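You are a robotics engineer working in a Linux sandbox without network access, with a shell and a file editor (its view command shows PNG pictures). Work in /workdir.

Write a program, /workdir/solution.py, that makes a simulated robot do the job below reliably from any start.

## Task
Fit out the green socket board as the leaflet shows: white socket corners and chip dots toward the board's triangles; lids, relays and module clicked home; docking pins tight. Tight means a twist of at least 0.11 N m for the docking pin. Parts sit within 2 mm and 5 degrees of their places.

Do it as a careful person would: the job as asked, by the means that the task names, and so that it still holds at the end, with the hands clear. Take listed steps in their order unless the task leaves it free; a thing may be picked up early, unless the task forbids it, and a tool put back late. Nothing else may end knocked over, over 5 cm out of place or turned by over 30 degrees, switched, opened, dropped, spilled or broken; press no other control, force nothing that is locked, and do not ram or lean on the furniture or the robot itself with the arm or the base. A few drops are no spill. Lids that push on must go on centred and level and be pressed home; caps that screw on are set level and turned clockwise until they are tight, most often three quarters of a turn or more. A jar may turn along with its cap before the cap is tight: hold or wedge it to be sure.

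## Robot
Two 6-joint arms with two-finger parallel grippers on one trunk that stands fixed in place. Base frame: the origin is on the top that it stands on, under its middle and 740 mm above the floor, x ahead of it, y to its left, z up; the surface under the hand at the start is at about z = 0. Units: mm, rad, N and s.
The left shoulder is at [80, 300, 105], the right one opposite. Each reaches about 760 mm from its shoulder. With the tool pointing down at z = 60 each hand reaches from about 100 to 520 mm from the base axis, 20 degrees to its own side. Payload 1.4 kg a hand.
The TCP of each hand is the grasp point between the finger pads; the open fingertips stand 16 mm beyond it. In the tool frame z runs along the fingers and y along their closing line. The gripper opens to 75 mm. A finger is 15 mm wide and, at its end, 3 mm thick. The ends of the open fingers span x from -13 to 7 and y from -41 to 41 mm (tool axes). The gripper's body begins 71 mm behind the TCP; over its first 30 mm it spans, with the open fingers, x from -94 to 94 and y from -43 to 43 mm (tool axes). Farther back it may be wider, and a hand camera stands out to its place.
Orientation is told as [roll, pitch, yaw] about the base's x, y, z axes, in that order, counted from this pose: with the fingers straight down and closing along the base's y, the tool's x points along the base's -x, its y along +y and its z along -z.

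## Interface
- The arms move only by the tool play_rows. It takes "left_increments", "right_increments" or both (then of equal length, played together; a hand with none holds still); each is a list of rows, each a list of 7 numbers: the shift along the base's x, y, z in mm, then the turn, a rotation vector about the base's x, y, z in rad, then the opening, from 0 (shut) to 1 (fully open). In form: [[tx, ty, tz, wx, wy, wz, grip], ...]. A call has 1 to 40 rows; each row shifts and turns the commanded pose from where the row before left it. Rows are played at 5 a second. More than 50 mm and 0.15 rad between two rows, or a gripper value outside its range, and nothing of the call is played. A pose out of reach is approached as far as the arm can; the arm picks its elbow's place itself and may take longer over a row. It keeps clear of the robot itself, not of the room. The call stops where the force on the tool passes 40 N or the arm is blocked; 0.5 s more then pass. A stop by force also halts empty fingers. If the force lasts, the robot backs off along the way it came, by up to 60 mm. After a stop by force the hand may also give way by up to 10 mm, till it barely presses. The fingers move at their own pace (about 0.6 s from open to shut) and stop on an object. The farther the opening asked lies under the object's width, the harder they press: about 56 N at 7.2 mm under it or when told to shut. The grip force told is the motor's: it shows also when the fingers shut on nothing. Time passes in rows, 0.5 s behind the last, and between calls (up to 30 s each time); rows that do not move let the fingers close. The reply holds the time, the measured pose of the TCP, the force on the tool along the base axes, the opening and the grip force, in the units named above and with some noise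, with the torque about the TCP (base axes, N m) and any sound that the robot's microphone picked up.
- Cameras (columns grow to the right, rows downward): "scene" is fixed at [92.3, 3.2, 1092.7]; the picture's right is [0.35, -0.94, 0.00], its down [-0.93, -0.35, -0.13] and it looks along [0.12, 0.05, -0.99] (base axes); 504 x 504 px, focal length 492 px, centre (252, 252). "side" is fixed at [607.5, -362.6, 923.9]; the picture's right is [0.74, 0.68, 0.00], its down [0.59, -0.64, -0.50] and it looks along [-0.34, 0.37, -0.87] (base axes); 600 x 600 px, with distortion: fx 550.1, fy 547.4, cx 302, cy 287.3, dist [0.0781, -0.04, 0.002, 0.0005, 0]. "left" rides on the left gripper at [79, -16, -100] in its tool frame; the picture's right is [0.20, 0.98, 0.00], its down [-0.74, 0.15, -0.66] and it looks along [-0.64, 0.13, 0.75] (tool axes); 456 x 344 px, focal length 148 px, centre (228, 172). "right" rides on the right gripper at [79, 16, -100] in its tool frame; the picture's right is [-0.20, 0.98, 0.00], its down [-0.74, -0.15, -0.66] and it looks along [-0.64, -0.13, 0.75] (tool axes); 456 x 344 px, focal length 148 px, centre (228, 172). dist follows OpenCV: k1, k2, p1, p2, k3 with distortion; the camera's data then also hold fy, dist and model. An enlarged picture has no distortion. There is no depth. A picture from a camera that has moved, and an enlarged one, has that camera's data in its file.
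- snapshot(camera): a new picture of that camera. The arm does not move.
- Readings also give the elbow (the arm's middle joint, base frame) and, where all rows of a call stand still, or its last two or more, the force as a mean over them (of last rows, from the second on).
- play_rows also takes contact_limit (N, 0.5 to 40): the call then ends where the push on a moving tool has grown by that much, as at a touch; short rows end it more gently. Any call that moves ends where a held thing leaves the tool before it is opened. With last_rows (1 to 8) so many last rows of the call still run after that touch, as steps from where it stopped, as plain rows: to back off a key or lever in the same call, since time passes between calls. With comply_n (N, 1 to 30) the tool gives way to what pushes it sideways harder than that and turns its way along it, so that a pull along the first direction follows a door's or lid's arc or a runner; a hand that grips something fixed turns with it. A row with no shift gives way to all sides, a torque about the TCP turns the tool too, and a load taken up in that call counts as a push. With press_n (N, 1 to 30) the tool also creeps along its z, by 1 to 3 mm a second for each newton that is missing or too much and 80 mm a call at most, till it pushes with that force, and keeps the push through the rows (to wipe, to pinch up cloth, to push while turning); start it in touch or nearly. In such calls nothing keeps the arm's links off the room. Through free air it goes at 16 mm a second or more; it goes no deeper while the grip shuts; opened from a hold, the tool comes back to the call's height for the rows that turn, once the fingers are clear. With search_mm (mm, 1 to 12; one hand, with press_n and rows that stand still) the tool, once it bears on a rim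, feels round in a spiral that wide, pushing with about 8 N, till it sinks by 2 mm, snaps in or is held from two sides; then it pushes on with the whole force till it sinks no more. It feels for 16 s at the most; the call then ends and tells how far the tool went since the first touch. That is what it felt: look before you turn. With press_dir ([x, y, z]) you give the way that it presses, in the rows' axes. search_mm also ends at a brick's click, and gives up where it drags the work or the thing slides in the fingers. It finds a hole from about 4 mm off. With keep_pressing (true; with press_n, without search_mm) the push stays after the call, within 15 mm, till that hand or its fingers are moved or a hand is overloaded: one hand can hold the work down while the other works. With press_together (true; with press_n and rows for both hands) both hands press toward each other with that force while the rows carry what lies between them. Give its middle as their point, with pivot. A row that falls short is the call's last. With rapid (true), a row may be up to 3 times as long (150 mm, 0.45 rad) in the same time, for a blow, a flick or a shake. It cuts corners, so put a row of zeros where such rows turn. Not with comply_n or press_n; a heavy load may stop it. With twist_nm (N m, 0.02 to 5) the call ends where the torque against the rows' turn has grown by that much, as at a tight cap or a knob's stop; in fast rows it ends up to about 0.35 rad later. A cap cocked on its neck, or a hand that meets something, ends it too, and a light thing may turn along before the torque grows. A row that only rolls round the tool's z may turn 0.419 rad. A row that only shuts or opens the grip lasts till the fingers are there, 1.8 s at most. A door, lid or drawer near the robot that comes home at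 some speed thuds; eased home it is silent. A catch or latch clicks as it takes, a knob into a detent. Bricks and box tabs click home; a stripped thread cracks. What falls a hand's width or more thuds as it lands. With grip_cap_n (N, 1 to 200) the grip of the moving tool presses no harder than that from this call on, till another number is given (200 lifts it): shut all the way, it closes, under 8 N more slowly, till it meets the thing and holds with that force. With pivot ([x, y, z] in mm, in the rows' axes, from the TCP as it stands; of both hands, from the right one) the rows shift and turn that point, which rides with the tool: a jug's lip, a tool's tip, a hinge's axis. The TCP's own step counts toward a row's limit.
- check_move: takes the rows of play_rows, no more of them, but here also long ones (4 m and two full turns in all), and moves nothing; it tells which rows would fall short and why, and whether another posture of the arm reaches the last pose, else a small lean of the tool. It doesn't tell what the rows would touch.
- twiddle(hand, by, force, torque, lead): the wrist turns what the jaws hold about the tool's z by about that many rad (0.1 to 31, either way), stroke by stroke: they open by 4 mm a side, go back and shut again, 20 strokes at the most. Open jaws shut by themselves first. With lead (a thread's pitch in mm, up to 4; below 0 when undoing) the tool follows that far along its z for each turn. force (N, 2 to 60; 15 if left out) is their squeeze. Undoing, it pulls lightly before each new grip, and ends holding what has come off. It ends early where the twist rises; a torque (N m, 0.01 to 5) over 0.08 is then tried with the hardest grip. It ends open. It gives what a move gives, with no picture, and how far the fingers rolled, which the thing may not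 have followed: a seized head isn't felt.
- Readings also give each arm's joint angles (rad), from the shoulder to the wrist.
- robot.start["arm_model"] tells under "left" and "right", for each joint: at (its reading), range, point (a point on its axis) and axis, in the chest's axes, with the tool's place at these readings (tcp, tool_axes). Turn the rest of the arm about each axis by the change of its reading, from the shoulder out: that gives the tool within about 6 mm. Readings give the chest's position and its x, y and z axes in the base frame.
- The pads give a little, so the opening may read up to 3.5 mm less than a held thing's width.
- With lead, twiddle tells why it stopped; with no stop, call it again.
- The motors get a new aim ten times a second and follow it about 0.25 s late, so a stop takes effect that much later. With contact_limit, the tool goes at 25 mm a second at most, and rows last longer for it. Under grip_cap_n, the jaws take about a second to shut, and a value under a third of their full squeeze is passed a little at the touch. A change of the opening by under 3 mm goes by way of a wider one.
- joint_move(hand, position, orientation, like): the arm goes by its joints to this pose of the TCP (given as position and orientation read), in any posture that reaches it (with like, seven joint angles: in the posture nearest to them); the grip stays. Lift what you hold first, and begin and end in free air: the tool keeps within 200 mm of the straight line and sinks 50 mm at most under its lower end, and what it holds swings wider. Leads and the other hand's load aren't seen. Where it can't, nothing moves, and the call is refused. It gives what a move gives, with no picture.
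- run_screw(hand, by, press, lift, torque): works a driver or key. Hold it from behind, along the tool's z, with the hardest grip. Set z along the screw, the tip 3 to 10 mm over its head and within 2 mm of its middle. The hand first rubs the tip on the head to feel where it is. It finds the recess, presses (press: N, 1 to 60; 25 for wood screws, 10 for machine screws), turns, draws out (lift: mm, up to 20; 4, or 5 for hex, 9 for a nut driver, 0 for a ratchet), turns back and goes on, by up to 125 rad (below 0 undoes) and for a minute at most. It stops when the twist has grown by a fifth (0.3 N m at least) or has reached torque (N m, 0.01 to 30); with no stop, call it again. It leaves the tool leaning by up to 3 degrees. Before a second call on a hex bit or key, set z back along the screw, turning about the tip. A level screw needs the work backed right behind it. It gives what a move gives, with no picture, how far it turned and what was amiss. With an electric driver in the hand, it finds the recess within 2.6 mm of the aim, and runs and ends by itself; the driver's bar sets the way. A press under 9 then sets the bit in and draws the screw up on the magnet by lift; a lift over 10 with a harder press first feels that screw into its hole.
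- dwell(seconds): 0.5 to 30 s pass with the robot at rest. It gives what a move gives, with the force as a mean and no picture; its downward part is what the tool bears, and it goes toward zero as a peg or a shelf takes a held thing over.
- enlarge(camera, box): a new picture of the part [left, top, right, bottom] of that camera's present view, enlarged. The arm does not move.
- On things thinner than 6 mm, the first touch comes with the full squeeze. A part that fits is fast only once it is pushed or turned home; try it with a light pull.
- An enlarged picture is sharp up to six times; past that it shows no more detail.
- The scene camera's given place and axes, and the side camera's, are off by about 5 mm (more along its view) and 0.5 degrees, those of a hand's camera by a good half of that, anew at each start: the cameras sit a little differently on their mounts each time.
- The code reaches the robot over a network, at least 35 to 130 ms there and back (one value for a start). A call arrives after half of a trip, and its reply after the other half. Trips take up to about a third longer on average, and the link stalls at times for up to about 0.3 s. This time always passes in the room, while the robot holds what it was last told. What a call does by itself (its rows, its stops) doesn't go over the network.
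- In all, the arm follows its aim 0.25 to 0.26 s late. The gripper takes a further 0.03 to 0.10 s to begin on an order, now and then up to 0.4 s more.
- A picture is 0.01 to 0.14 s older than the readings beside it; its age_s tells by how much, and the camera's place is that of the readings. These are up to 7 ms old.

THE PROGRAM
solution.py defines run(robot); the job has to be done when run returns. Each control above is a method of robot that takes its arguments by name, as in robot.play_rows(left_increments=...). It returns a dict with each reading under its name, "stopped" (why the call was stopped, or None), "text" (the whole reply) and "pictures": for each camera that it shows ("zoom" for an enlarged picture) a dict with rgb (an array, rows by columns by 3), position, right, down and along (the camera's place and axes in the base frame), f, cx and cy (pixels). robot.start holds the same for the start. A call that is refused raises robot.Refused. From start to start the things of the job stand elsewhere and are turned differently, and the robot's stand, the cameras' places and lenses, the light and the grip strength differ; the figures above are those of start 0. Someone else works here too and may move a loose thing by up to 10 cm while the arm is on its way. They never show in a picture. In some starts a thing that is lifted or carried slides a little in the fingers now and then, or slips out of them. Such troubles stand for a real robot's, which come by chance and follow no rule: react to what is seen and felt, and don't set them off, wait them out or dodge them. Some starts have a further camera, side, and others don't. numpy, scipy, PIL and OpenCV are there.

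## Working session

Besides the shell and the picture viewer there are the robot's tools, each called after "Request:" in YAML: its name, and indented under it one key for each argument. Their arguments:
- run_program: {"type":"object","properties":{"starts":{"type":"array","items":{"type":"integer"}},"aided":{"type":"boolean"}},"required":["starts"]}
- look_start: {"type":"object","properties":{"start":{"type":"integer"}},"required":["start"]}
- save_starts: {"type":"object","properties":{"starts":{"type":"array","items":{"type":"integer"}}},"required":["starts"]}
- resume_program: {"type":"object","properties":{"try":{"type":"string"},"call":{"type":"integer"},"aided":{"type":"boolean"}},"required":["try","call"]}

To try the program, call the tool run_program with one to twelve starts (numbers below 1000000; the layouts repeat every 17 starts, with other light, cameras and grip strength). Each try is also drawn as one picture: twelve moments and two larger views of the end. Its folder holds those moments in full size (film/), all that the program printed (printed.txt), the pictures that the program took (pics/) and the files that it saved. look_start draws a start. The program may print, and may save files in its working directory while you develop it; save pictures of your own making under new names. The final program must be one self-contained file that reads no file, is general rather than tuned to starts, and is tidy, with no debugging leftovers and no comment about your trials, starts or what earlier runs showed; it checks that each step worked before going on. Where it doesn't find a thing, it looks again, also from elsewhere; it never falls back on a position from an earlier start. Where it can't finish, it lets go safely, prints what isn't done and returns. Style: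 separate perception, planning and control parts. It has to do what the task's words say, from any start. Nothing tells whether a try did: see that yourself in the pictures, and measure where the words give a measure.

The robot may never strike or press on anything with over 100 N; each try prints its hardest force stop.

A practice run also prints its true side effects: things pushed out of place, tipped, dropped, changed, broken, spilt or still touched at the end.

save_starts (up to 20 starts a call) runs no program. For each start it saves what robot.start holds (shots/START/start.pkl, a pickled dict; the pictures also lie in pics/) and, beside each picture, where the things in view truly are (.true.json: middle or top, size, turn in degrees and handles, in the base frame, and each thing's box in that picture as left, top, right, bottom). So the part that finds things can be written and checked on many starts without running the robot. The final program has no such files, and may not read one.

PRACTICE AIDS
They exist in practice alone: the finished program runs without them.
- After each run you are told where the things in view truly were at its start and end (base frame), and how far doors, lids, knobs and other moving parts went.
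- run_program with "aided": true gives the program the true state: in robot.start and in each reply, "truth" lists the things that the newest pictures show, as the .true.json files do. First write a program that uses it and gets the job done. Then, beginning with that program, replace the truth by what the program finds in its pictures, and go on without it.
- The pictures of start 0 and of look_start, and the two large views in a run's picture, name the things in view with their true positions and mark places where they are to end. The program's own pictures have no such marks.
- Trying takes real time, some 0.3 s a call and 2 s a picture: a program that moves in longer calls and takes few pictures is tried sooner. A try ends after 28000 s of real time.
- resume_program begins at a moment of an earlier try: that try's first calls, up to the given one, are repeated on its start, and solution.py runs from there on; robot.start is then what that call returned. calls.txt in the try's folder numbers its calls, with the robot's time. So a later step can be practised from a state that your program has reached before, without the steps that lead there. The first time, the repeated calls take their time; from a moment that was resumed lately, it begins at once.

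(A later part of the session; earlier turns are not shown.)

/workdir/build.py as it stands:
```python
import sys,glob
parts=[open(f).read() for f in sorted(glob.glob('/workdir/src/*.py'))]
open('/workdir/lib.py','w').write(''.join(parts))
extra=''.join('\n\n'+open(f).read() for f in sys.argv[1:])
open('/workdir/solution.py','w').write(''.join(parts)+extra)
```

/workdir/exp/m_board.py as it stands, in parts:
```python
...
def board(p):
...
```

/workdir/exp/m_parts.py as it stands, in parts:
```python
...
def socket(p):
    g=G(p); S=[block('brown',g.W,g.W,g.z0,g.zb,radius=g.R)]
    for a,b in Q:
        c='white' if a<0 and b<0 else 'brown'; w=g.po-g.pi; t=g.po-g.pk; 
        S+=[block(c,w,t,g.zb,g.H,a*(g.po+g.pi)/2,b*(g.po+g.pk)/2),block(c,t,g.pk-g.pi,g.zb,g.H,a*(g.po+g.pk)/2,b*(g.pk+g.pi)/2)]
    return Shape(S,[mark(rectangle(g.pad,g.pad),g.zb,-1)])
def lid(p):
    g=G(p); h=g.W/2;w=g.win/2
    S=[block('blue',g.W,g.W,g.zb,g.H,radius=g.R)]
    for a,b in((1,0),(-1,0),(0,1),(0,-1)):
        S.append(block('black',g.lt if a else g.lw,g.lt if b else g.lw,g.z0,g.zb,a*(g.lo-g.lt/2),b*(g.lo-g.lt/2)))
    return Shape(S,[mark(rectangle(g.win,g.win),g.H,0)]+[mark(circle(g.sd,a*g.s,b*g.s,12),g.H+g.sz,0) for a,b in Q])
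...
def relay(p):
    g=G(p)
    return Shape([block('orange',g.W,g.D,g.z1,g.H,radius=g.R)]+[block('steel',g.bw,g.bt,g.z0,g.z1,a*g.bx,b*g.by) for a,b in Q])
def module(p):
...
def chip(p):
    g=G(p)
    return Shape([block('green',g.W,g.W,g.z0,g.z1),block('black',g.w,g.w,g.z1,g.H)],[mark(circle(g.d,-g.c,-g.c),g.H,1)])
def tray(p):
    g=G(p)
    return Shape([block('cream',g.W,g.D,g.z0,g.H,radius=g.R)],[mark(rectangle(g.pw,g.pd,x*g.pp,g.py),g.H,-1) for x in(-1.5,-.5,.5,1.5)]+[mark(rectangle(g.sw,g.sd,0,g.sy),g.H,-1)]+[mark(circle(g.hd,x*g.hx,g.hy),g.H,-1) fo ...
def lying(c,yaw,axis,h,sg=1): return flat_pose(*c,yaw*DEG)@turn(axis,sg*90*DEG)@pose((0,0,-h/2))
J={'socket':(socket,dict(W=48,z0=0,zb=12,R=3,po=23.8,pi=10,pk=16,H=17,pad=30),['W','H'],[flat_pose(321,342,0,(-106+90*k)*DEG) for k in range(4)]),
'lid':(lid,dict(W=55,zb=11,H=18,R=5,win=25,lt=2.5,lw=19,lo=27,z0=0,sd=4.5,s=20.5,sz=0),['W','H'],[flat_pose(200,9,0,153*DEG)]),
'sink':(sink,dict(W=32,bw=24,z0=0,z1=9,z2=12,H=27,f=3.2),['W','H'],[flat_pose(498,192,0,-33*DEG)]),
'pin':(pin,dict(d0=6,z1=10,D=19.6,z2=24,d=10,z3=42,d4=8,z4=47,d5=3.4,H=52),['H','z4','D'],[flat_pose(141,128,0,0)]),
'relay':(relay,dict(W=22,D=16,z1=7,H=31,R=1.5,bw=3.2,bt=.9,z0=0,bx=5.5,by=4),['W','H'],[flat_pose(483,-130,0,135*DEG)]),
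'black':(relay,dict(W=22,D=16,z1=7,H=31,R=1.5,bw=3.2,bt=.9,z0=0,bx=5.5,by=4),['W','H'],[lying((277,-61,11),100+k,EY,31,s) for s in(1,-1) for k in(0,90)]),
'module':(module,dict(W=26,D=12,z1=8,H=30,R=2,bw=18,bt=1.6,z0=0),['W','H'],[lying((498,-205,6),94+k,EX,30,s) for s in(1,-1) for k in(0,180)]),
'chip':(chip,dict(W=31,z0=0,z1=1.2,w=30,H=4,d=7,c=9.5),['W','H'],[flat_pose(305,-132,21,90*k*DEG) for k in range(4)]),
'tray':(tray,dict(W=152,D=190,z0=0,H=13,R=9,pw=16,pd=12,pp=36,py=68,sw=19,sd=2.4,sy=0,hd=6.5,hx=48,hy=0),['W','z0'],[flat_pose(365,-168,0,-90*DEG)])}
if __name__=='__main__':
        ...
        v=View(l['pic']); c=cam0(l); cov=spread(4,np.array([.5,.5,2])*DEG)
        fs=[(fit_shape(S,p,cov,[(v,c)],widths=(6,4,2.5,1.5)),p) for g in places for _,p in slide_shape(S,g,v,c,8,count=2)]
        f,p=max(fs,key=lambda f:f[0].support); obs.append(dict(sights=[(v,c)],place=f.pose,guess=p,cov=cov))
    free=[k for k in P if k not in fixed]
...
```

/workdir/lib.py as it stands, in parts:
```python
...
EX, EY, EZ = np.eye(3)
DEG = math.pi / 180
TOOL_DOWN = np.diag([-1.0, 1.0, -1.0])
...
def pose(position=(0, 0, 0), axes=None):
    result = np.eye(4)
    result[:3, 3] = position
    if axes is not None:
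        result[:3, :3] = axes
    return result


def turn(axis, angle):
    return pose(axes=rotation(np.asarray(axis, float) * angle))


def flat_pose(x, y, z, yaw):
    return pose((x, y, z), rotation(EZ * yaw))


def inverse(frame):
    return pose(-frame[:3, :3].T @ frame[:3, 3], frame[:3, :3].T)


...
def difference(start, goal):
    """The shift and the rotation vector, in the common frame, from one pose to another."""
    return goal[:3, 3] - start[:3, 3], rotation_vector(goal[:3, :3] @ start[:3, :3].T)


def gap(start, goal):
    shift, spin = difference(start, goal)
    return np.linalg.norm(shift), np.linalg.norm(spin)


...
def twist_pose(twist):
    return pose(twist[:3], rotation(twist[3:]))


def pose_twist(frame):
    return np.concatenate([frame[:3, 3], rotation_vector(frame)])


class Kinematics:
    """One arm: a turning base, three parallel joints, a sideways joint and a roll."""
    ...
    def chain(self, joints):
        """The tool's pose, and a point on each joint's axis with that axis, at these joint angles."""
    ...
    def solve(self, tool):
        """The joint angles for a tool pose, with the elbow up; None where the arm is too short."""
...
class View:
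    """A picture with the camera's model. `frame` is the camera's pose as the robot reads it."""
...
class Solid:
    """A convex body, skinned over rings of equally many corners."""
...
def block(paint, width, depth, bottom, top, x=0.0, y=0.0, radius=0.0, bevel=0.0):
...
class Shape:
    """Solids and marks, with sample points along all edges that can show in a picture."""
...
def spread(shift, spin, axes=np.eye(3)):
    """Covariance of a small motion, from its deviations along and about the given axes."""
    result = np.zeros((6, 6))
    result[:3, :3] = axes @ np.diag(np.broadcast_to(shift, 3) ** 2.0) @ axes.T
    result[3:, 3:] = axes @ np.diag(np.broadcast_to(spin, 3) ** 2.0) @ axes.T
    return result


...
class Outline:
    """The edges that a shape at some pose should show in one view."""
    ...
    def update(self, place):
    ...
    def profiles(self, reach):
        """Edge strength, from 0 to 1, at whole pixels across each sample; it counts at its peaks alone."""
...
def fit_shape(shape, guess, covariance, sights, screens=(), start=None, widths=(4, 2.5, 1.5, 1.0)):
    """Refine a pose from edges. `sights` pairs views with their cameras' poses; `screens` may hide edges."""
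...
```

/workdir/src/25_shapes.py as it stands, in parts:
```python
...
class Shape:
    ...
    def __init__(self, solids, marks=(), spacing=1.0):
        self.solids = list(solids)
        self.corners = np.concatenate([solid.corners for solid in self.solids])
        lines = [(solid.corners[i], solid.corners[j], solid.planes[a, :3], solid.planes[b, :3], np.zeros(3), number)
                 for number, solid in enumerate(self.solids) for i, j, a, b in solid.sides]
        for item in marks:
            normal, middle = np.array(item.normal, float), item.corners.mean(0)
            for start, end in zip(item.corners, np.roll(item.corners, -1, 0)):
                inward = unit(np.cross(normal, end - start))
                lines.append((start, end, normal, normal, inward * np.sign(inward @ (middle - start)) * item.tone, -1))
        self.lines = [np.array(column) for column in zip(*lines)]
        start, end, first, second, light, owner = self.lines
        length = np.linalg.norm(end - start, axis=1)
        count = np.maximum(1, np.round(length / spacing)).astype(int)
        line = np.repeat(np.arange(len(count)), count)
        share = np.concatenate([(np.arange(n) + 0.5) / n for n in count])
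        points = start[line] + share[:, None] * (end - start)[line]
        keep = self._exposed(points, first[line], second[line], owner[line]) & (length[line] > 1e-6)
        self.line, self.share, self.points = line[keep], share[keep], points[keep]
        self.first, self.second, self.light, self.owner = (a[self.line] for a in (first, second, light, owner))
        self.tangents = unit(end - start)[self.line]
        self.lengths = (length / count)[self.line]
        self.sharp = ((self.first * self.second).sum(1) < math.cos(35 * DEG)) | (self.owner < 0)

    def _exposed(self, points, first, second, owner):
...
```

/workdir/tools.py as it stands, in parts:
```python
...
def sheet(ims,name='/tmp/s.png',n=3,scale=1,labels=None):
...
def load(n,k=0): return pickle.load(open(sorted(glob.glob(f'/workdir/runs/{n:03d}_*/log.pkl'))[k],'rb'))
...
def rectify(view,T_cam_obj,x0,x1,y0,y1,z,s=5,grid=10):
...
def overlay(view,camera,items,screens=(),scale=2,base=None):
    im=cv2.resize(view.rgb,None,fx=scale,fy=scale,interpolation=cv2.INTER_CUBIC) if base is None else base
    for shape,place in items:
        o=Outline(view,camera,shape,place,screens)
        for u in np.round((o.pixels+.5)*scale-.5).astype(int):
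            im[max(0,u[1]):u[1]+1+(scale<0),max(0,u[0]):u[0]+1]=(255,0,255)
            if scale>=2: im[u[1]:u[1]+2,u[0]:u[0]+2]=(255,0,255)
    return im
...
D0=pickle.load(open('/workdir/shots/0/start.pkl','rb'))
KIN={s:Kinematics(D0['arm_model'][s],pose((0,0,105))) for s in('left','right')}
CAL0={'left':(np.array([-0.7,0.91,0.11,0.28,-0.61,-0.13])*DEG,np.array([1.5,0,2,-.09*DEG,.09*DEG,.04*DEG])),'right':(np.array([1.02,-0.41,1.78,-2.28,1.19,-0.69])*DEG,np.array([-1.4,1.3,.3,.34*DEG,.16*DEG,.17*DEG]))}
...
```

View /tmp/s.png

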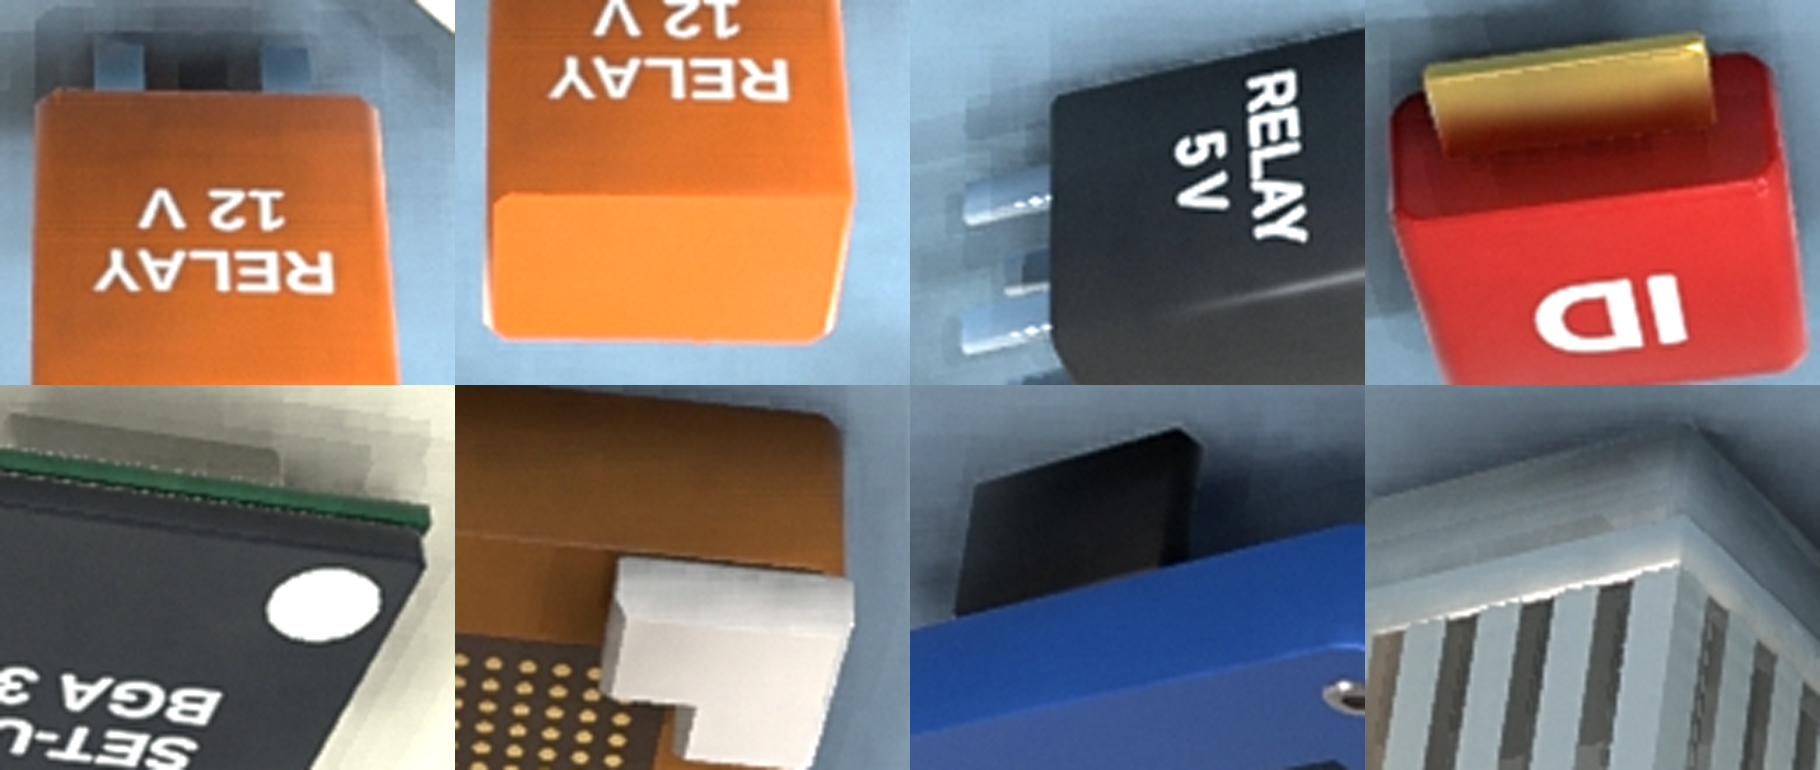

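```bash
cd /workdir; python3 - <<'EOF'
s=open('/workdir/exp/m_parts.py').read()
s=s.replace("block('brown',g.W,g.W,g.z0,g.zb,radius=g.R)","block('brown',g.W,g.W,g.z0,g.zb,radius=g.R,bevel=g.b)")
s=s.replace("S+=[block(c,w,t,g.zb,g.H,a*(g.po+g.pi)/2,b*(g.po+g.pk)/2),block(c,t,g.pk-g.pi,g.zb,g.H,a*(g.po+g.pk)/2,b*(g.pk+g.pi)/2)]",
 "S+=[block(c,w,t,g.zb-1,g.H,a*(g.po+g.pi)/2,b*(g.po+g.pk)/2,bevel=g.pb),block(c,t,w,g.zb-1,g.H,a*(g.po+g.pk)/2,b*(g.po+g.pi)/2,bevel=g.pb)]")
s=s.replace("g.zb,g.H,radius=g.R)]\n    for a,b in((1,0)","g.zb,g.H,radius=g.R,bevel=g.b)]\n    for a,b in((1,0)")
s=s.replace("g.z1,g.H,radius=g.R)","g.z1,g.H,radius=g.R,bevel=g.b)").replace("block('black',g.w,g.w,g.z1,g.H)","block('black',g.w,g.w,g.z1-1,g.H,bevel=g.b)")
s=s.replace("g.z0,g.H,radius=g.R)]","g.z0,g.H,radius=g.R,bevel=g.b)]")
s=s.replace("dict(W=48,z0=0,zb=12,R=3,po=23.8,pi=10,pk=16,H=17,pad=30),['W','H']","dict(W=48,z0=0,zb=12.5,R=2,po=23.8,pi=11,pk=15.8,H=17,pad=31,b=.5,pb=.5),['z0']")
s=s.replace("dict(W=55,zb=11,H=18,R=5,win=25,lt=2.5,lw=19,lo=27,z0=0,sd=4.5,s=20.5,sz=0),['W','H']","dict(W=55,zb=10,H=18,R=5,win=27,lt=2.3,lw=18,lo=27.4,z0=0,sd=4.4,s=21.2,sz=0.3,b=.6),['z0']")
s=s.replace("dict(W=32,bw=24,z0=0,z1=9,z2=12,H=27,f=3.2),['W','H']","dict(W=31.5,bw=25.5,z0=0,z1=9.5,z2=13,H=27,f=3.2),['z0']")
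s=s.replace("z1=10,D=19.6,z2=24,d=10,z3=42,d4=8,z4=47,d5=3.4,H=52),['H','z4','D']","z1=9,D=19.6,z2=24,d=10,z3=42,d4=8.7,z4=47,d5=3,H=52),['H','z4','d0']")
s=s.replace("dict(W=22,D=16,z1=7,H=31,R=1.5,bw=3.2,bt=.9,z0=0,bx=5.5,by=4),['W','H']","dict(W=22,D=16,z1=7,H=31,R=1.5,bw=3,bt=.9,z0=0,bx=5.5,by=4,b=.8),['H']")
s=s.replace("R=2,bw=18,bt=1.6,z0=0),['W','H']","R=2,bw=18,bt=1.6,z0=0,b=.8),['H']")
s=s.replace("dict(W=31,z0=0,z1=1.2,w=30,H=4,d=7,c=9.5),['W','H']","dict(W=31,z0=0,z1=1.2,w=29.5,H=4,d=6.7,c=9.8,b=.5),['H']")
s=s.replace("H=13,R=9,pw=16,pd=12,pp=36,py=68,sw=19,sd=2.4,sy=0,hd=6.5,hx=48,hy=0),['W','z0']","H=11,R=7,pw=16,pd=11.4,pp=38,py=68,sw=19,sd=2.4,sy=4,hd=5.2,hx=50,hy=4,b=1),['z0']")
s=s.replace("[lying((277,-61,11),100+k,EY,31,s) for s in(1,-1) for k in(0,90)]","[lying((277,-61,11),100+k,EY,31,s) for s in(1,-1) for k in(0,)]")
s=s.replace("[lying((498,-205,6),94+k,EX,30,s) for s in(1,-1) for k in(0,180)]","[lying((498,-205,6),94,EX,30,1)]")
s=s.replace("""fs=[(fit_shape(S,p,cov,[(v,c)],widths=(6,4,2.5,1.5)),p) for g in places""","""fs=[(fit_shape(S,g,cov,[(v,c)],start=p,widths=(6,4,2.5,1.5)),g) for g in places""").replace("guess=p,cov=cov","guess=p,cov=spread(1,np.array([.3,.3,1])*DEG)")
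open('/workdir/exp/m_parts.py','w').write(s)
EOF
./py exp/m_parts.py
cat > exp/m_fing.py <<'EOF'
from tools import *
PF=dict(h0=-16.5,h1=2,h2=20,h3=42,b0=-4,b1=-23,b2=-41,b3=-70,f0=7,f1=7,f2=7,f3=7,t0=2.5,t1=6,t2=15,t3=28,u0=2.5,u1=6,u2=15,u3=28,i1=0,i2=0.5,i3=1.5)
def fingers(p,w):
    S=[]
    for s in(-1,1):
        R=[[(p[f'b{k}'],s*(w/2+p.get(f'i{k}',0)),-p[f'h{k}']),(p[f'f{k}'],s*(w/2+p.get(f'i{k}',0)),-p[f'h{k}']),(p[f'f{k}'],s*(w/2+p[f't{k}']),-p[f'h{k}']),(p[f'b{k}'],s*(w/2+p[f'u{k}']),-p[f'h{k}'])] for k in range(4)]
        S+=[Solid('black',R[k],R[k+1]) for k in range(3)]
    return Shape(S)
if __name__=='__main__':
    L=load(5); ims=[]
    for i in(3,5,15,17):
        l=L[i]; v=View(l['pic']); s=l['side']; mount=inverse(View({**D0['pictures'][s]}).frame)
        tool=pose(D0[s+'_position'],Rotation.from_euler('xyz',D0[s+'_orientation']).as_matrix()@TOOL_DOWN); c=inverse(tool)@View(D0['pictures'][s]).frame
        print(c[:3,3],l['width'],(c@twist_pose(CAL0[s][1]))[:3,3]); 
        v.rgb=np.clip(v.rgb*2.,0,255).astype(np.uint8)
        ims.append(overlay(v,c@twist_pose(CAL0[s][1]),[(fingers(PF,l['width']),np.eye(4))],scale=1))
    sheet(ims,n=4)
EOF
./py exp/m_fing.py
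```

```text
socket support 0.69 W=47.34(0.11) zb=11.83(0.06) R=2.06(0.18) po=23.52(0.06) pi=11.33(0.04) pk=16.27(0.05) H=16.20(0.07) pad=30.73(0.09) b=0.00(0.02) pb=0.05(0.02)
    [([316.9, 345.3, -0.3], 0.65), ([317.7, 346.3, -1.7], 0.67), ([319.0, 346.6, 0.2], 0.67), ([316.1, 345.0, -0.8], 0.75), ([317.7, 343.8, -1.1], 0.69)]
lid support 0.77 W=54.27(0.13) zb=9.93(0.11) H=17.79(0.10) R=4.64(0.12) win=26.73(0.08) lt=2.20(0.16) lw=17.57(0.13) lo=26.97(0.10) sd=4.29(0.08) s=20.90(0.06) sz=0.27(0.06) b=-0.01(0.02)
    [([199.5, 6.8, 1.1], 0.8), ([198.4, 7.6, 1.9], 0.73), ([200.1, 7.1, 1.1], 0.77), ([199.6, 7.0, 2.6], 0.79), ([199.4, 6.6, 0.8], 0.75)]
sink support 0.77 W=31.67(0.08) bw=25.43(0.17) z1=9.12(0.13) z2=12.63(0.13) H=26.22(0.12) f=3.21(0.02)
    [([496.9, 194.6, -1.2], 0.77), ([497.2, 197.6, -3.3], 0.79), ([496.3, 195.2, -2.6], 0.76), ([496.0, 192.9, -1.6], 0.77), ([496.4, 192.7, -2.0], 0.78)]
pin support 0.69 z1=8.71(0.15) D=19.69(0.06) z2=24.31(0.11) d=9.89(0.06) z3=43.15(0.54) d4=8.77(0.12) d5=3.04(0.10)
    [([139.3, 124.4, 1.9], 0.74), ([140.4, 125.4, 2.2], 0.71), ([139.6, 124.0, 3.2], 0.66), ([139.8, 124.8, 0.9], 0.67), ([137.4, 123.6, 1.5], 0.67)]
relay support 0.73 W=20.81(0.08) D=14.90(0.06) z1=7.44(0.10) R=0.24(0.11) bw=2.95(0.12) bt=0.86(0.21) z0=0.55(0.18) bx=5.24(0.06) by=4.36(0.10) b=0.02(0.03)
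    [([483.6, -126.7, -2.6], 0.74), ([483.4, -125.9, -2.0], 0.72), ([481.1, -127.7, -4.9], 0.71), ([481.6, -130.4, -2.7], 0.74), ([483.5, -129.7, -0.2], 0.74)]
black support 0.73 W=20.44(0.15) D=14.69(0.10) z1=7.24(0.16) R=-0.76(0.52) bw=2.73(0.08) bt=1.17(0.06) z0=0.37(0.15) bx=5.42(0.04) by=3.97(0.03) b=0.02(0.03)
    [([278.6, -76.8, 9.9], 0.71), ([278.6, -78.2, 9.3], 0.76), ([279.1, -79.4, 7.0], 0.7), ([280.0, -79.9, 10.6], 0.75)]
module support 0.77 W=24.64(0.10) D=10.67(0.10) z1=8.70(0.07) R=0.83(0.16) bw=17.70(0.09) bt=0.82(0.08) z0=0.87(0.09) b=0.01(0.03)
    [([484.0, -203.7, 5.0], 0.76), ([481.0, -205.6, 3.4], 0.8), ([481.9, -206.7, 4.0], 0.76), ([482.6, -205.1, 4.2], 0.74), ([483.4, -205.6, 7.8], 0.82)]
chip support 0.81 W=29.85(0.11) z0=-0.36(0.07) z1=0.92(0.07) w=29.58(0.09) d=6.79(0.10) c=9.91(0.06) b=0.00(0.02)
    [([304.5, -131.3, 20.2], 0.81), ([301.9, -132.8, 21.5], 0.83), ([304.5, -134.0, 15.6], 0.77), ([304.6, -134.7, 18.0], 0.84)]
tray support 0.77 W=150.16(0.29) D=187.55(0.35) H=10.33(0.13) R=6.38(0.29) pw=16.03(0.31) pd=11.27(0.26) pp=37.52(0.17) py=67.12(0.19) sw=19.06(0.76) sd=2.36(0.38) sy=3.95(0.22) hd=5.12(0.38) hx=49.39(0.29) hy=3.89(0.30) b=-0.01(0.05)
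    [([365.1, -168.3, -0.3], 0.8), ([363.5, -168.6, -2.0], 0.78), ([363.5, -169.6, -3.8], 0.77), ([364.8, -170.4, -1.5], 0.72), ([365.4, -168.6, 0.1], 0.8)]
[  78.62641081  -15.44630955 -101.05433709] 50.1 [ 77.64842993 -13.70840072 -99.54661486]
[  78.62641081  -15.44630955 -101.05433709] 25.1 [ 77.64842993 -13.70840072 -99.54661486]
[  78.46343423   15.6882865  -100.79041202] 25.1 [  77.59053264   14.07993719 -101.41591605]
[  78.46343423   15.6882865  -100.79041202] 11.1 [  77.59053264   14.07993719 -101.41591605]
```

View /tmp/s.png

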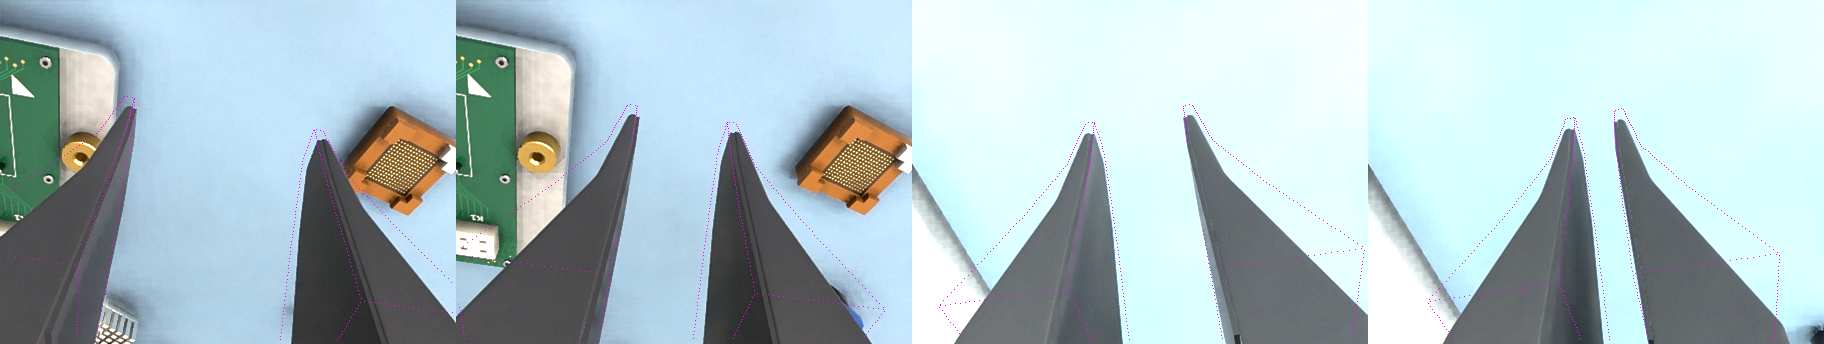

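```bash
cd /workdir; python3 - <<'EOF'
s=open('/workdir/src/25_shapes.py').read()
s=s.replace("""np.zeros(3), number)
                 for""","""np.zeros(3), number,
                  a < 2 or solid.planes[a, :3] @ solid.planes[b, :3] < math.cos(50 * DEG))
                 for""")
s=s.replace("""                lines.append((start, end, normal, normal, inward * np.sign(inward @ (middle - start)) * item.tone, -1))""","""                light = inward * np.sign(inward @ (middle - start)) * item.tone
                lines.append((start, end, normal, normal, light, -1, True))""")
s=s.replace("start, end, first, second, light, owner = self.lines","start, end, first, second, light, owner, sharp = self.lines")
s=s.replace("self.first, self.second, self.light, self.owner = (a[self.line] for a in (first, second, light, owner))","self.first, self.second, self.light, self.owner, self.sharp = (\n            column[self.line] for column in (first, second, light, owner, sharp))")
s=s.replace("        self.sharp = ((self.first * self.second).sum(1) < math.cos(35 * DEG)) | (self.owner < 0)\n","")
open('/workdir/src/25_shapes.py','w').write(s)
EOF
python3 build.py; ./py exp/m_parts.py | grep support; ./py - <<'EOF'
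from tools import *
L=load(5)+load(4)
for s in('left','right'):
    M=np.array([(inverse(l['tool'])@View(l['pic']).frame)[:3,3] for l in L if l.get('side')==s]); print(s,M.mean(0).round(2),M.std(0).round(2),np.median(M,0).round(2))
    M=np.array([(inverse(l['tool'])@View(l['pic']).frame)[:3,3] for l in L if l.get('side')==s and l['tag']=='fing']); print(M.mean(0).round(2),M.std(0).round(2))
    M=[]
    for i in range(17):
        d=pickle.load(open(f'shots/{i}/start.pkl','rb'));k=Kinematics(d['arm_model'][s],pose((0,0,105))); M.append(pose_twist(inverse(k.tool)@View(d['pictures'][s]).frame))
    M=np.array(M);print(M.mean(0).round(4),M.std(0).round(4))
L=load(4);print([np.round(gap(View(L[i]['pic']).frame,View(L[i+1]['pic']).frame)[0],1).item() for i in range(0,64,2)])
print([np.round(gap(View(L[i]['pic']).frame,L[i]['tool']@inverse(L[1]['tool'])@View(L[1]['pic']).frame)[0],1).item() for i in range(0,32,2)])
EOF
```

```text
socket support 0.72 W=47.33(0.13) zb=11.80(0.07) R=2.00(0.22) po=23.65(0.06) pi=11.11(0.04) pk=15.98(0.05) H=16.21(0.07) pad=30.73(0.09) b=-0.00(0.05) pb=0.30(0.03)
lid support 0.79 W=54.25(0.14) zb=9.92(0.10) H=17.83(0.10) R=4.70(0.14) win=26.74(1.00) lt=2.20(0.14) lw=17.57(0.12) lo=26.96(0.09) sd=4.31(0.07) s=20.91(0.06) sz=0.23(0.05) b=-0.02(0.04)
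sink support 0.77 W=31.67(0.08) bw=25.43(0.17) z1=9.12(0.13) z2=12.63(0.13) H=26.22(0.12) f=3.21(0.02)
pin support 0.69 z1=8.71(0.15) D=19.69(0.06) z2=24.31(0.11) d=9.89(0.06) z3=43.15(0.54) d4=8.77(0.12) d5=3.04(0.10)
relay support 0.76 W=21.28(0.10) D=15.37(0.09) z1=7.54(0.10) R=1.19(0.15) bw=2.95(0.12) bt=0.90(0.19) z0=0.63(0.17) bx=5.22(0.06) by=4.33(0.09) b=0.30(0.05)
black support 0.76 W=20.92(0.20) D=15.10(0.12) z1=7.33(0.09) R=0.70(0.26) bw=2.73(0.08) bt=1.20(0.06) z0=0.41(0.11) bx=5.43(0.04) by=3.96(0.03) b=0.27(0.08)
module support 0.77 W=25.06(0.12) D=11.41(0.16) z1=8.70(0.07) R=1.93(0.22) bw=17.75(0.09) bt=0.86(0.08) z0=0.88(0.09) b=0.37(0.07)
chip support 0.81 W=29.99(0.11) z0=-0.29(0.08) z1=1.00(0.08) w=29.78(0.11) d=6.81(0.10) c=9.89(0.06) b=0.05(0.05)
tray support 0.76 W=150.19(0.31) D=187.57(0.37) H=10.35(0.14) R=6.47(0.33) pw=16.03(0.31) pd=11.27(0.26) pp=37.51(0.16) py=67.12(0.19) sw=19.06(0.74) sd=2.37(0.37) sy=3.96(0.21) hd=5.11(0.37) hx=49.37(0.29) hy=3.90(0.29) b=0.01(0.09)
left [  78.83  -16.01 -100.93] [0.55 0.51 0.22] [  79.01  -15.89 -100.98]
[  79.1   -15.55 -101.03] [0.05 0.06 0.02]
[  78.6549  -16.3329 -100.9081   -0.5995   -0.488     1.3038] [0.4682 0.5207 0.1398 0.0012 0.0011 0.0011]
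right [  78.78   16.09 -100.64] [0.39 0.3  0.19] [  78.78   16.05 -100.64]
[  78.47   15.79 -100.58] [0.   0.14 0.05]
[  78.7736   16.2862 -100.6981   -0.5149   -0.6325    1.6898] [0.4158 0.278  0.1662 0.0013 0.001  0.0011]
[0.0, 0.1, 0.1, 0.1, 0.1, 0.0, 0.2, 0.0, 0.0, 0.2, 0.1, 0.1, 0.0, 0.0, 0.1, 0.2, 0.0, 0.1, 0.0, 0.0, 0.0, 0.0, 0.1, 0.1, 0.0, 0.1, 0.1, 0.0, 0.1, 0.1, 0.0, 0.0]
[0.0, 0.5, 0.5, 0.6, 0.4, 0.3, 0.9, 0.8, 1.0, 1.3, 1.2, 1.6, 0.8, 1.3, 1.4, 1.4]
```

```bash
cd /workdir; cat > exp/cal.py <<'EOF'
from tools import *
from scipy.optimize import least_squares
L=load(4); P,places=pickle.load(open('/tmp/board.pkl','rb'))
B=flat_pose(365,70,0,-90*DEG); sc=42/P['sx']
M={'left':twist_pose(np.array([78.8,-16.2,-100.8,-0.5995,-0.488,1.3038])),'right':twist_pose(np.array([78.8,16.2,-100.8,-0.5149,-0.6325,1.6898]))}
for side,rg in (('left',range(16)),('right',range(16,32))):
    k=KIN[side]; D=[]
    for i in rg:
        l=L[2*i]; v=View(l['pic']); CB=inverse(v.frame)@places[i]@pose((0,0,12)); CB[:3,3]*=sc; CB=CB@pose((0,0,-17.2))
        D.append((l['q'],{'tool':l['tool'],'cam':v.frame@inverse(M[side]),'fk':k.chain(l['q'])[0]},B@inverse(CB)))
    print('tool-fk',np.std([difference(d[1]['fk'],d[1]['tool'])[0] for d in D],0).round(2),'cam-fk',np.std([difference(d[1]['fk'],d[1]['cam'])[0] for d in D],0).round(2))
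    def res(x,mode):
        out=[]
        for q,tool,tc in D:
            T2=k.chain(q+x[:6])[0]@inverse(k.chain(q)[0])@tool[mode]
            s,r=difference(T2@M[side]@twist_pose(x[6:12]),tc); out+=[*s,*(r/DEG*4)]
        return np.r_[out,x[:6]/.05,x[6:9]/3,x[9:12]/.005]
    for mode in('tool','cam','fk'):
        f=least_squares(res,np.zeros(12),args=(mode,),x_scale=.01); r=f.fun[:96].reshape(-1,6); x=f.x
        print(mode,'rms',(r.std(0)/[1,1,1,4,4,4]).round(2),'dq',(x[:6]/DEG).round(2).tolist(),'mount',x[6:9].round(1),(x[9:12]/DEG).round(2))
EOF
./py exp/cal.py
```

```text
tool-fk [0.25 0.22 0.23] cam-fk [0.27 0.29 0.24]
tool rms [0.65 0.65 0.53 0.12 0.11 0.12] dq [-0.77, 0.77, -0.18, 0.78, -0.61, -0.15] mount [1.4 0.  2. ] [-0.06  0.08  0.03]
cam rms [0.61 0.66 0.62 0.11 0.08 0.12] dq [-0.69, 0.86, -0.23, 0.65, -0.6, -0.12] mount [1.5 0.2 1.7] [-0.08  0.09  0.04]
fk rms [0.6  0.66 0.56 0.12 0.09 0.12] dq [-0.78, 0.79, -0.24, 0.84, -0.63, -0.17] mount [ 1.5 -0.   2.2] [-0.07  0.08  0.03]
tool-fk [0.28 0.31 0.34] cam-fk [0.22 0.32 0.38]
tool rms [0.5  0.65 0.63 0.13 0.12 0.11] dq [0.96, -0.44, 1.34, -1.78, 1.14, -0.74] mount [-1.3  1.1  0.5] [0.35 0.16 0.16]
cam rms [0.44 0.68 0.65 0.15 0.13 0.11] dq [1.01, -0.4, 1.39, -1.93, 1.22, -0.69] mount [-1.4  1.5 -0. ] [0.36 0.18 0.18]
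fk rms [0.34 0.62 0.68 0.14 0.13 0.09] dq [0.96, -0.45, 1.4, -1.85, 1.14, -0.75] mount [-1.2  1.3  0.3] [0.36 0.19 0.19]
```

```bash
cd /workdir; cat >> tools.py <<'EOF'
CAL0={'left':(np.array([-0.69,0.86,-0.23,0.65,-0.6,-0.12])*DEG,np.array([1.5,0.2,1.7,-.08*DEG,.09*DEG,.04*DEG])),'right':(np.array([1.01,-0.4,1.39,-1.93,1.22,-0.69])*DEG,np.array([-1.4,1.5,0,.36*DEG,.18*DEG,.18*DEG]))}
MOUNT={'left':twist_pose(np.array([78.8,-16.2,-100.8,-0.5995,-0.488,1.3038])),'right':twist_pose(np.array([78.8,16.2,-100.8,-0.5149,-0.6325,1.6898]))}
EOF
./py exp/m_parts.py | grep support
cat > /tmp/f.py <<'EOF'
from m_fing import *
L=load(5); P=dict(PF); P.update(h0=-14,f0=6,t1=5,t2=11,t3=24,b0=-2,b1=-18,b2=-36,b3=-60,h1=3)
ix=[1,3,5,7,11,13,15,17,0,2,4,10,12,14]
V={i:View(L[i]['pic']) for i in ix}
ws={s:sorted({L[i]['width'] for i in ix if L[i]['side']==s}) for s in('left','right')}
from scipy.optimize import least_squares
free=[k for k in P if k not in('h2','h3','u0','u1','u2','u3','b0','f1')]
off={'left':np.zeros(3),'right':np.zeros(3)}
for it,width in enumerate([8,6,5,4,3,2,2,1.5,1.5,1,1]):
    n=len(free);H=np.eye(n+6)/1.5**2;g=np.zeros(n+6);sup=[]
    for k in range(2): H[n+3*k:n+3*k+3,n+3*k:n+3*k+3]=np.eye(3)/.7**2; g[n+3*k:n+3*k+3]=-off[('left','right')[k]]/.7**2
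    for i in ix:
        l=L[i];s=l['side'];S=fingers(P,l['width']);D=[]
        for k in free:
            Q=dict(P);Q[k]+=1e-2;ln=fingers(Q,l['width']).lines;D.append(((ln[0][S.line]+S.share[:,None]*(ln[1]-ln[0])[S.line])-S.points)/1e-2)
        D=np.stack(D,1);c=MOUNT[s]@twist_pose(CAL0[s][1]);ol=Outline(V[i],c,S,pose(off[s]),())
        sight=c[:3,3]-ol.points; sil=((sight*S.first[ol.index]).sum(1)*(sight*S.second[ol.index]).sum(1)<0)&(ol.points[:,2]>(-40 if i%2==0 else -22))
        w_=width if i%2 else max(1,width/2.5)
        st,wh=ol.profiles(int(3*w_)+1);m=st**3*np.exp(-.5*(wh/(w_*1.5))**2);bi=m.argmax(1);r=np.arange(len(bi));m=m[r,bi]*sil;wh=wh[r,bi]
        J=np.zeros((len(m),n+6));J[:,:n]=np.einsum('nkj,nj->nk',D[ol.index],ol.jacobian[:,:3]);o=n+3*(s=='right');J[:,o:o+3]=ol.jacobian[:,:3]
        w=m*ol.weights/30;H+=(J*w[:,None]).T@J;g+=(J*w[:,None]).T@wh;sup.append(m.sum()/sil.sum())
    d=np.linalg.solve(H,g)
    for k,x in zip(free,d):P[k]+=x
    off['left']+=d[n:n+3];off['right']+=d[n+3:]
    for k in range(4):P[f'u{k}']=P[f't{k}']
print({k:round(float(v),2) for k,v in P.items()},off,np.round(sup,2))
ims=[]
for i in(1,7,15,2):
    l=L[i];s=l['side'];v=View(l['pic']);v.rgb=np.clip(v.rgb*1.3,0,255).astype(np.uint8);ims.append(overlay(v,MOUNT[s]@twist_pose(CAL0[s][1]),[(fingers(P,l['width']),pose(off[s]))],scale=1))
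sheet(ims,n=4)
EOF
./py /tmp/f.py
```

```text
socket support 0.72 W=47.69(0.14) zb=11.87(0.07) R=2.04(0.22) po=23.83(0.06) pi=11.19(0.04) pk=16.09(0.05) H=16.33(0.07) pad=30.95(0.09) b=-0.01(0.05) pb=0.30(0.03)
lid support 0.78 W=54.59(0.14) zb=10.05(0.10) H=17.97(0.10) R=4.68(0.13) win=26.91(0.08) lt=2.18(0.15) lw=17.68(0.13) lo=27.12(0.09) sd=4.34(0.08) s=21.06(0.06) sz=0.24(0.06) b=-0.04(0.04)
sink support 0.77 W=31.91(0.08) bw=25.54(0.17) z1=9.27(0.13) z2=12.81(0.13) H=26.50(0.12) f=3.23(0.02)
pin support 0.69 z1=8.46(0.15) D=19.85(0.06) z2=24.16(0.10) d=9.97(0.06) z3=43.13(0.55) d4=8.85(0.12) d5=3.06(0.10)
relay support 0.76 W=21.43(0.09) D=15.49(0.09) z1=7.44(0.10) R=1.24(0.14) bw=2.96(0.12) bt=0.91(0.20) z0=0.49(0.17) bx=5.24(0.06) by=4.36(0.09) b=0.30(0.04)
black support 0.76 W=21.05(0.20) D=15.19(0.12) z1=7.19(0.09) R=0.72(0.26) bw=2.75(0.08) bt=1.20(0.06) z0=0.23(0.11) bx=5.46(0.04) by=3.99(0.03) b=0.27(0.08)
module support 0.77 W=25.22(0.12) D=11.50(0.16) z1=8.57(0.07) R=1.95(0.22) bw=17.86(0.09) bt=0.89(0.08) z0=0.70(0.09) b=0.38(0.07)
chip support 0.81 W=30.08(0.11) z0=-0.35(0.08) z1=0.94(0.08) w=29.79(0.11) d=6.84(0.10) c=9.97(0.06) b=0.01(0.05)
tray support 0.76 W=150.88(0.31) D=188.48(0.37) H=10.51(0.14) R=6.43(0.33) pw=16.11(0.31) pd=11.33(0.26) pp=37.68(0.16) py=67.47(0.19) sw=19.14(0.75) sd=2.38(0.37) sy=3.98(0.21) hd=5.14(0.38) hx=49.61(0.29) hy=3.92(0.29) b=-0.00(0.09)
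{'h0': -13.32, 'h1': 3.76, 'h2': 20.0, 'h3': 42.0, 'b0': -2.0, 'b1': -18.67, 'b2': -32.88, 'b3': -57.27, 'f0': 6.66, 'f1': 7.0, 'f2': 7.73, 'f3': 6.45, 't0': 2.98, 't1': 5.59, 't2': 9.1, 't3': 20.12, 'u0': 2.98, 'u1': 5.59, 'u2': 9.1, 'u3': 20.12, 'i1': 0.05, 'i2': 1.13, 'i3': 3.42} {'left': array([-1.13342567,  0.12712949,  0.37372972]), 'right': array([-1.50934421,  0.06009698,  0.35828283])} [0.64 0.72 0.77 0.68 0.78 0.77 0.79 0.78 0.67 0.75 0.78 0.81 0.81 0.8 ]
```

View /tmp/s.png

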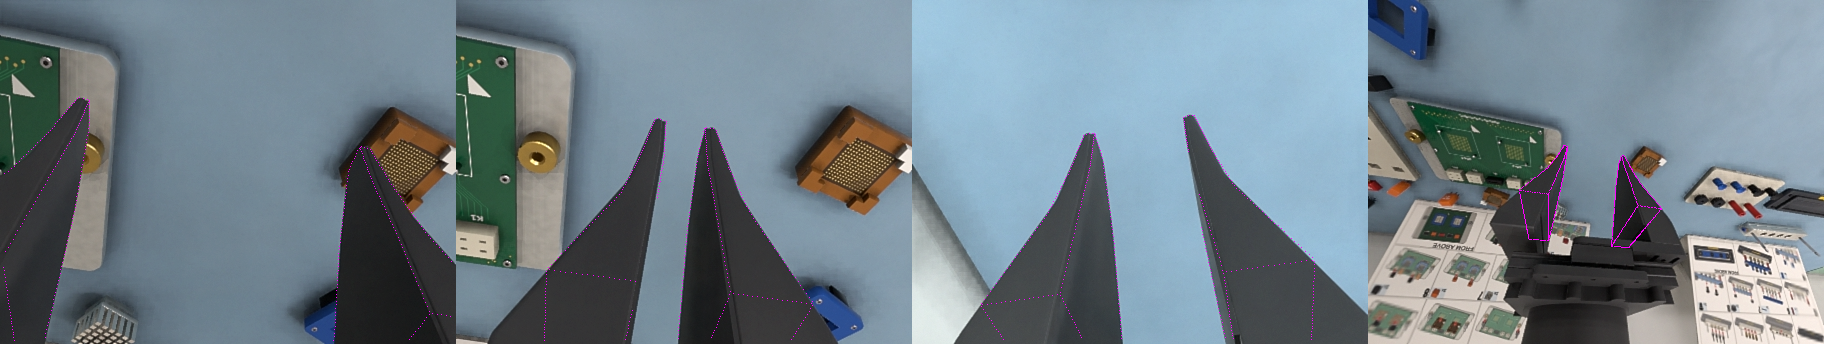

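```bash
cd /workdir
./py - <<'EOF'
from tools import *
ims=[]
for i in (0,5,8,11,13,16):
    d=pickle.load(open(f'shots/{i}/start.pkl','rb')); v=View(d['pictures']['scene'])
    ims.append(rectify(v,inverse(v.frame)@turn(EZ,-90*DEG),-600,800,-150,800,0,.43,100))
sheet(ims,n=3,labels=(0,5,8,11,13,16))
EOF
```

```text
(no output)
```

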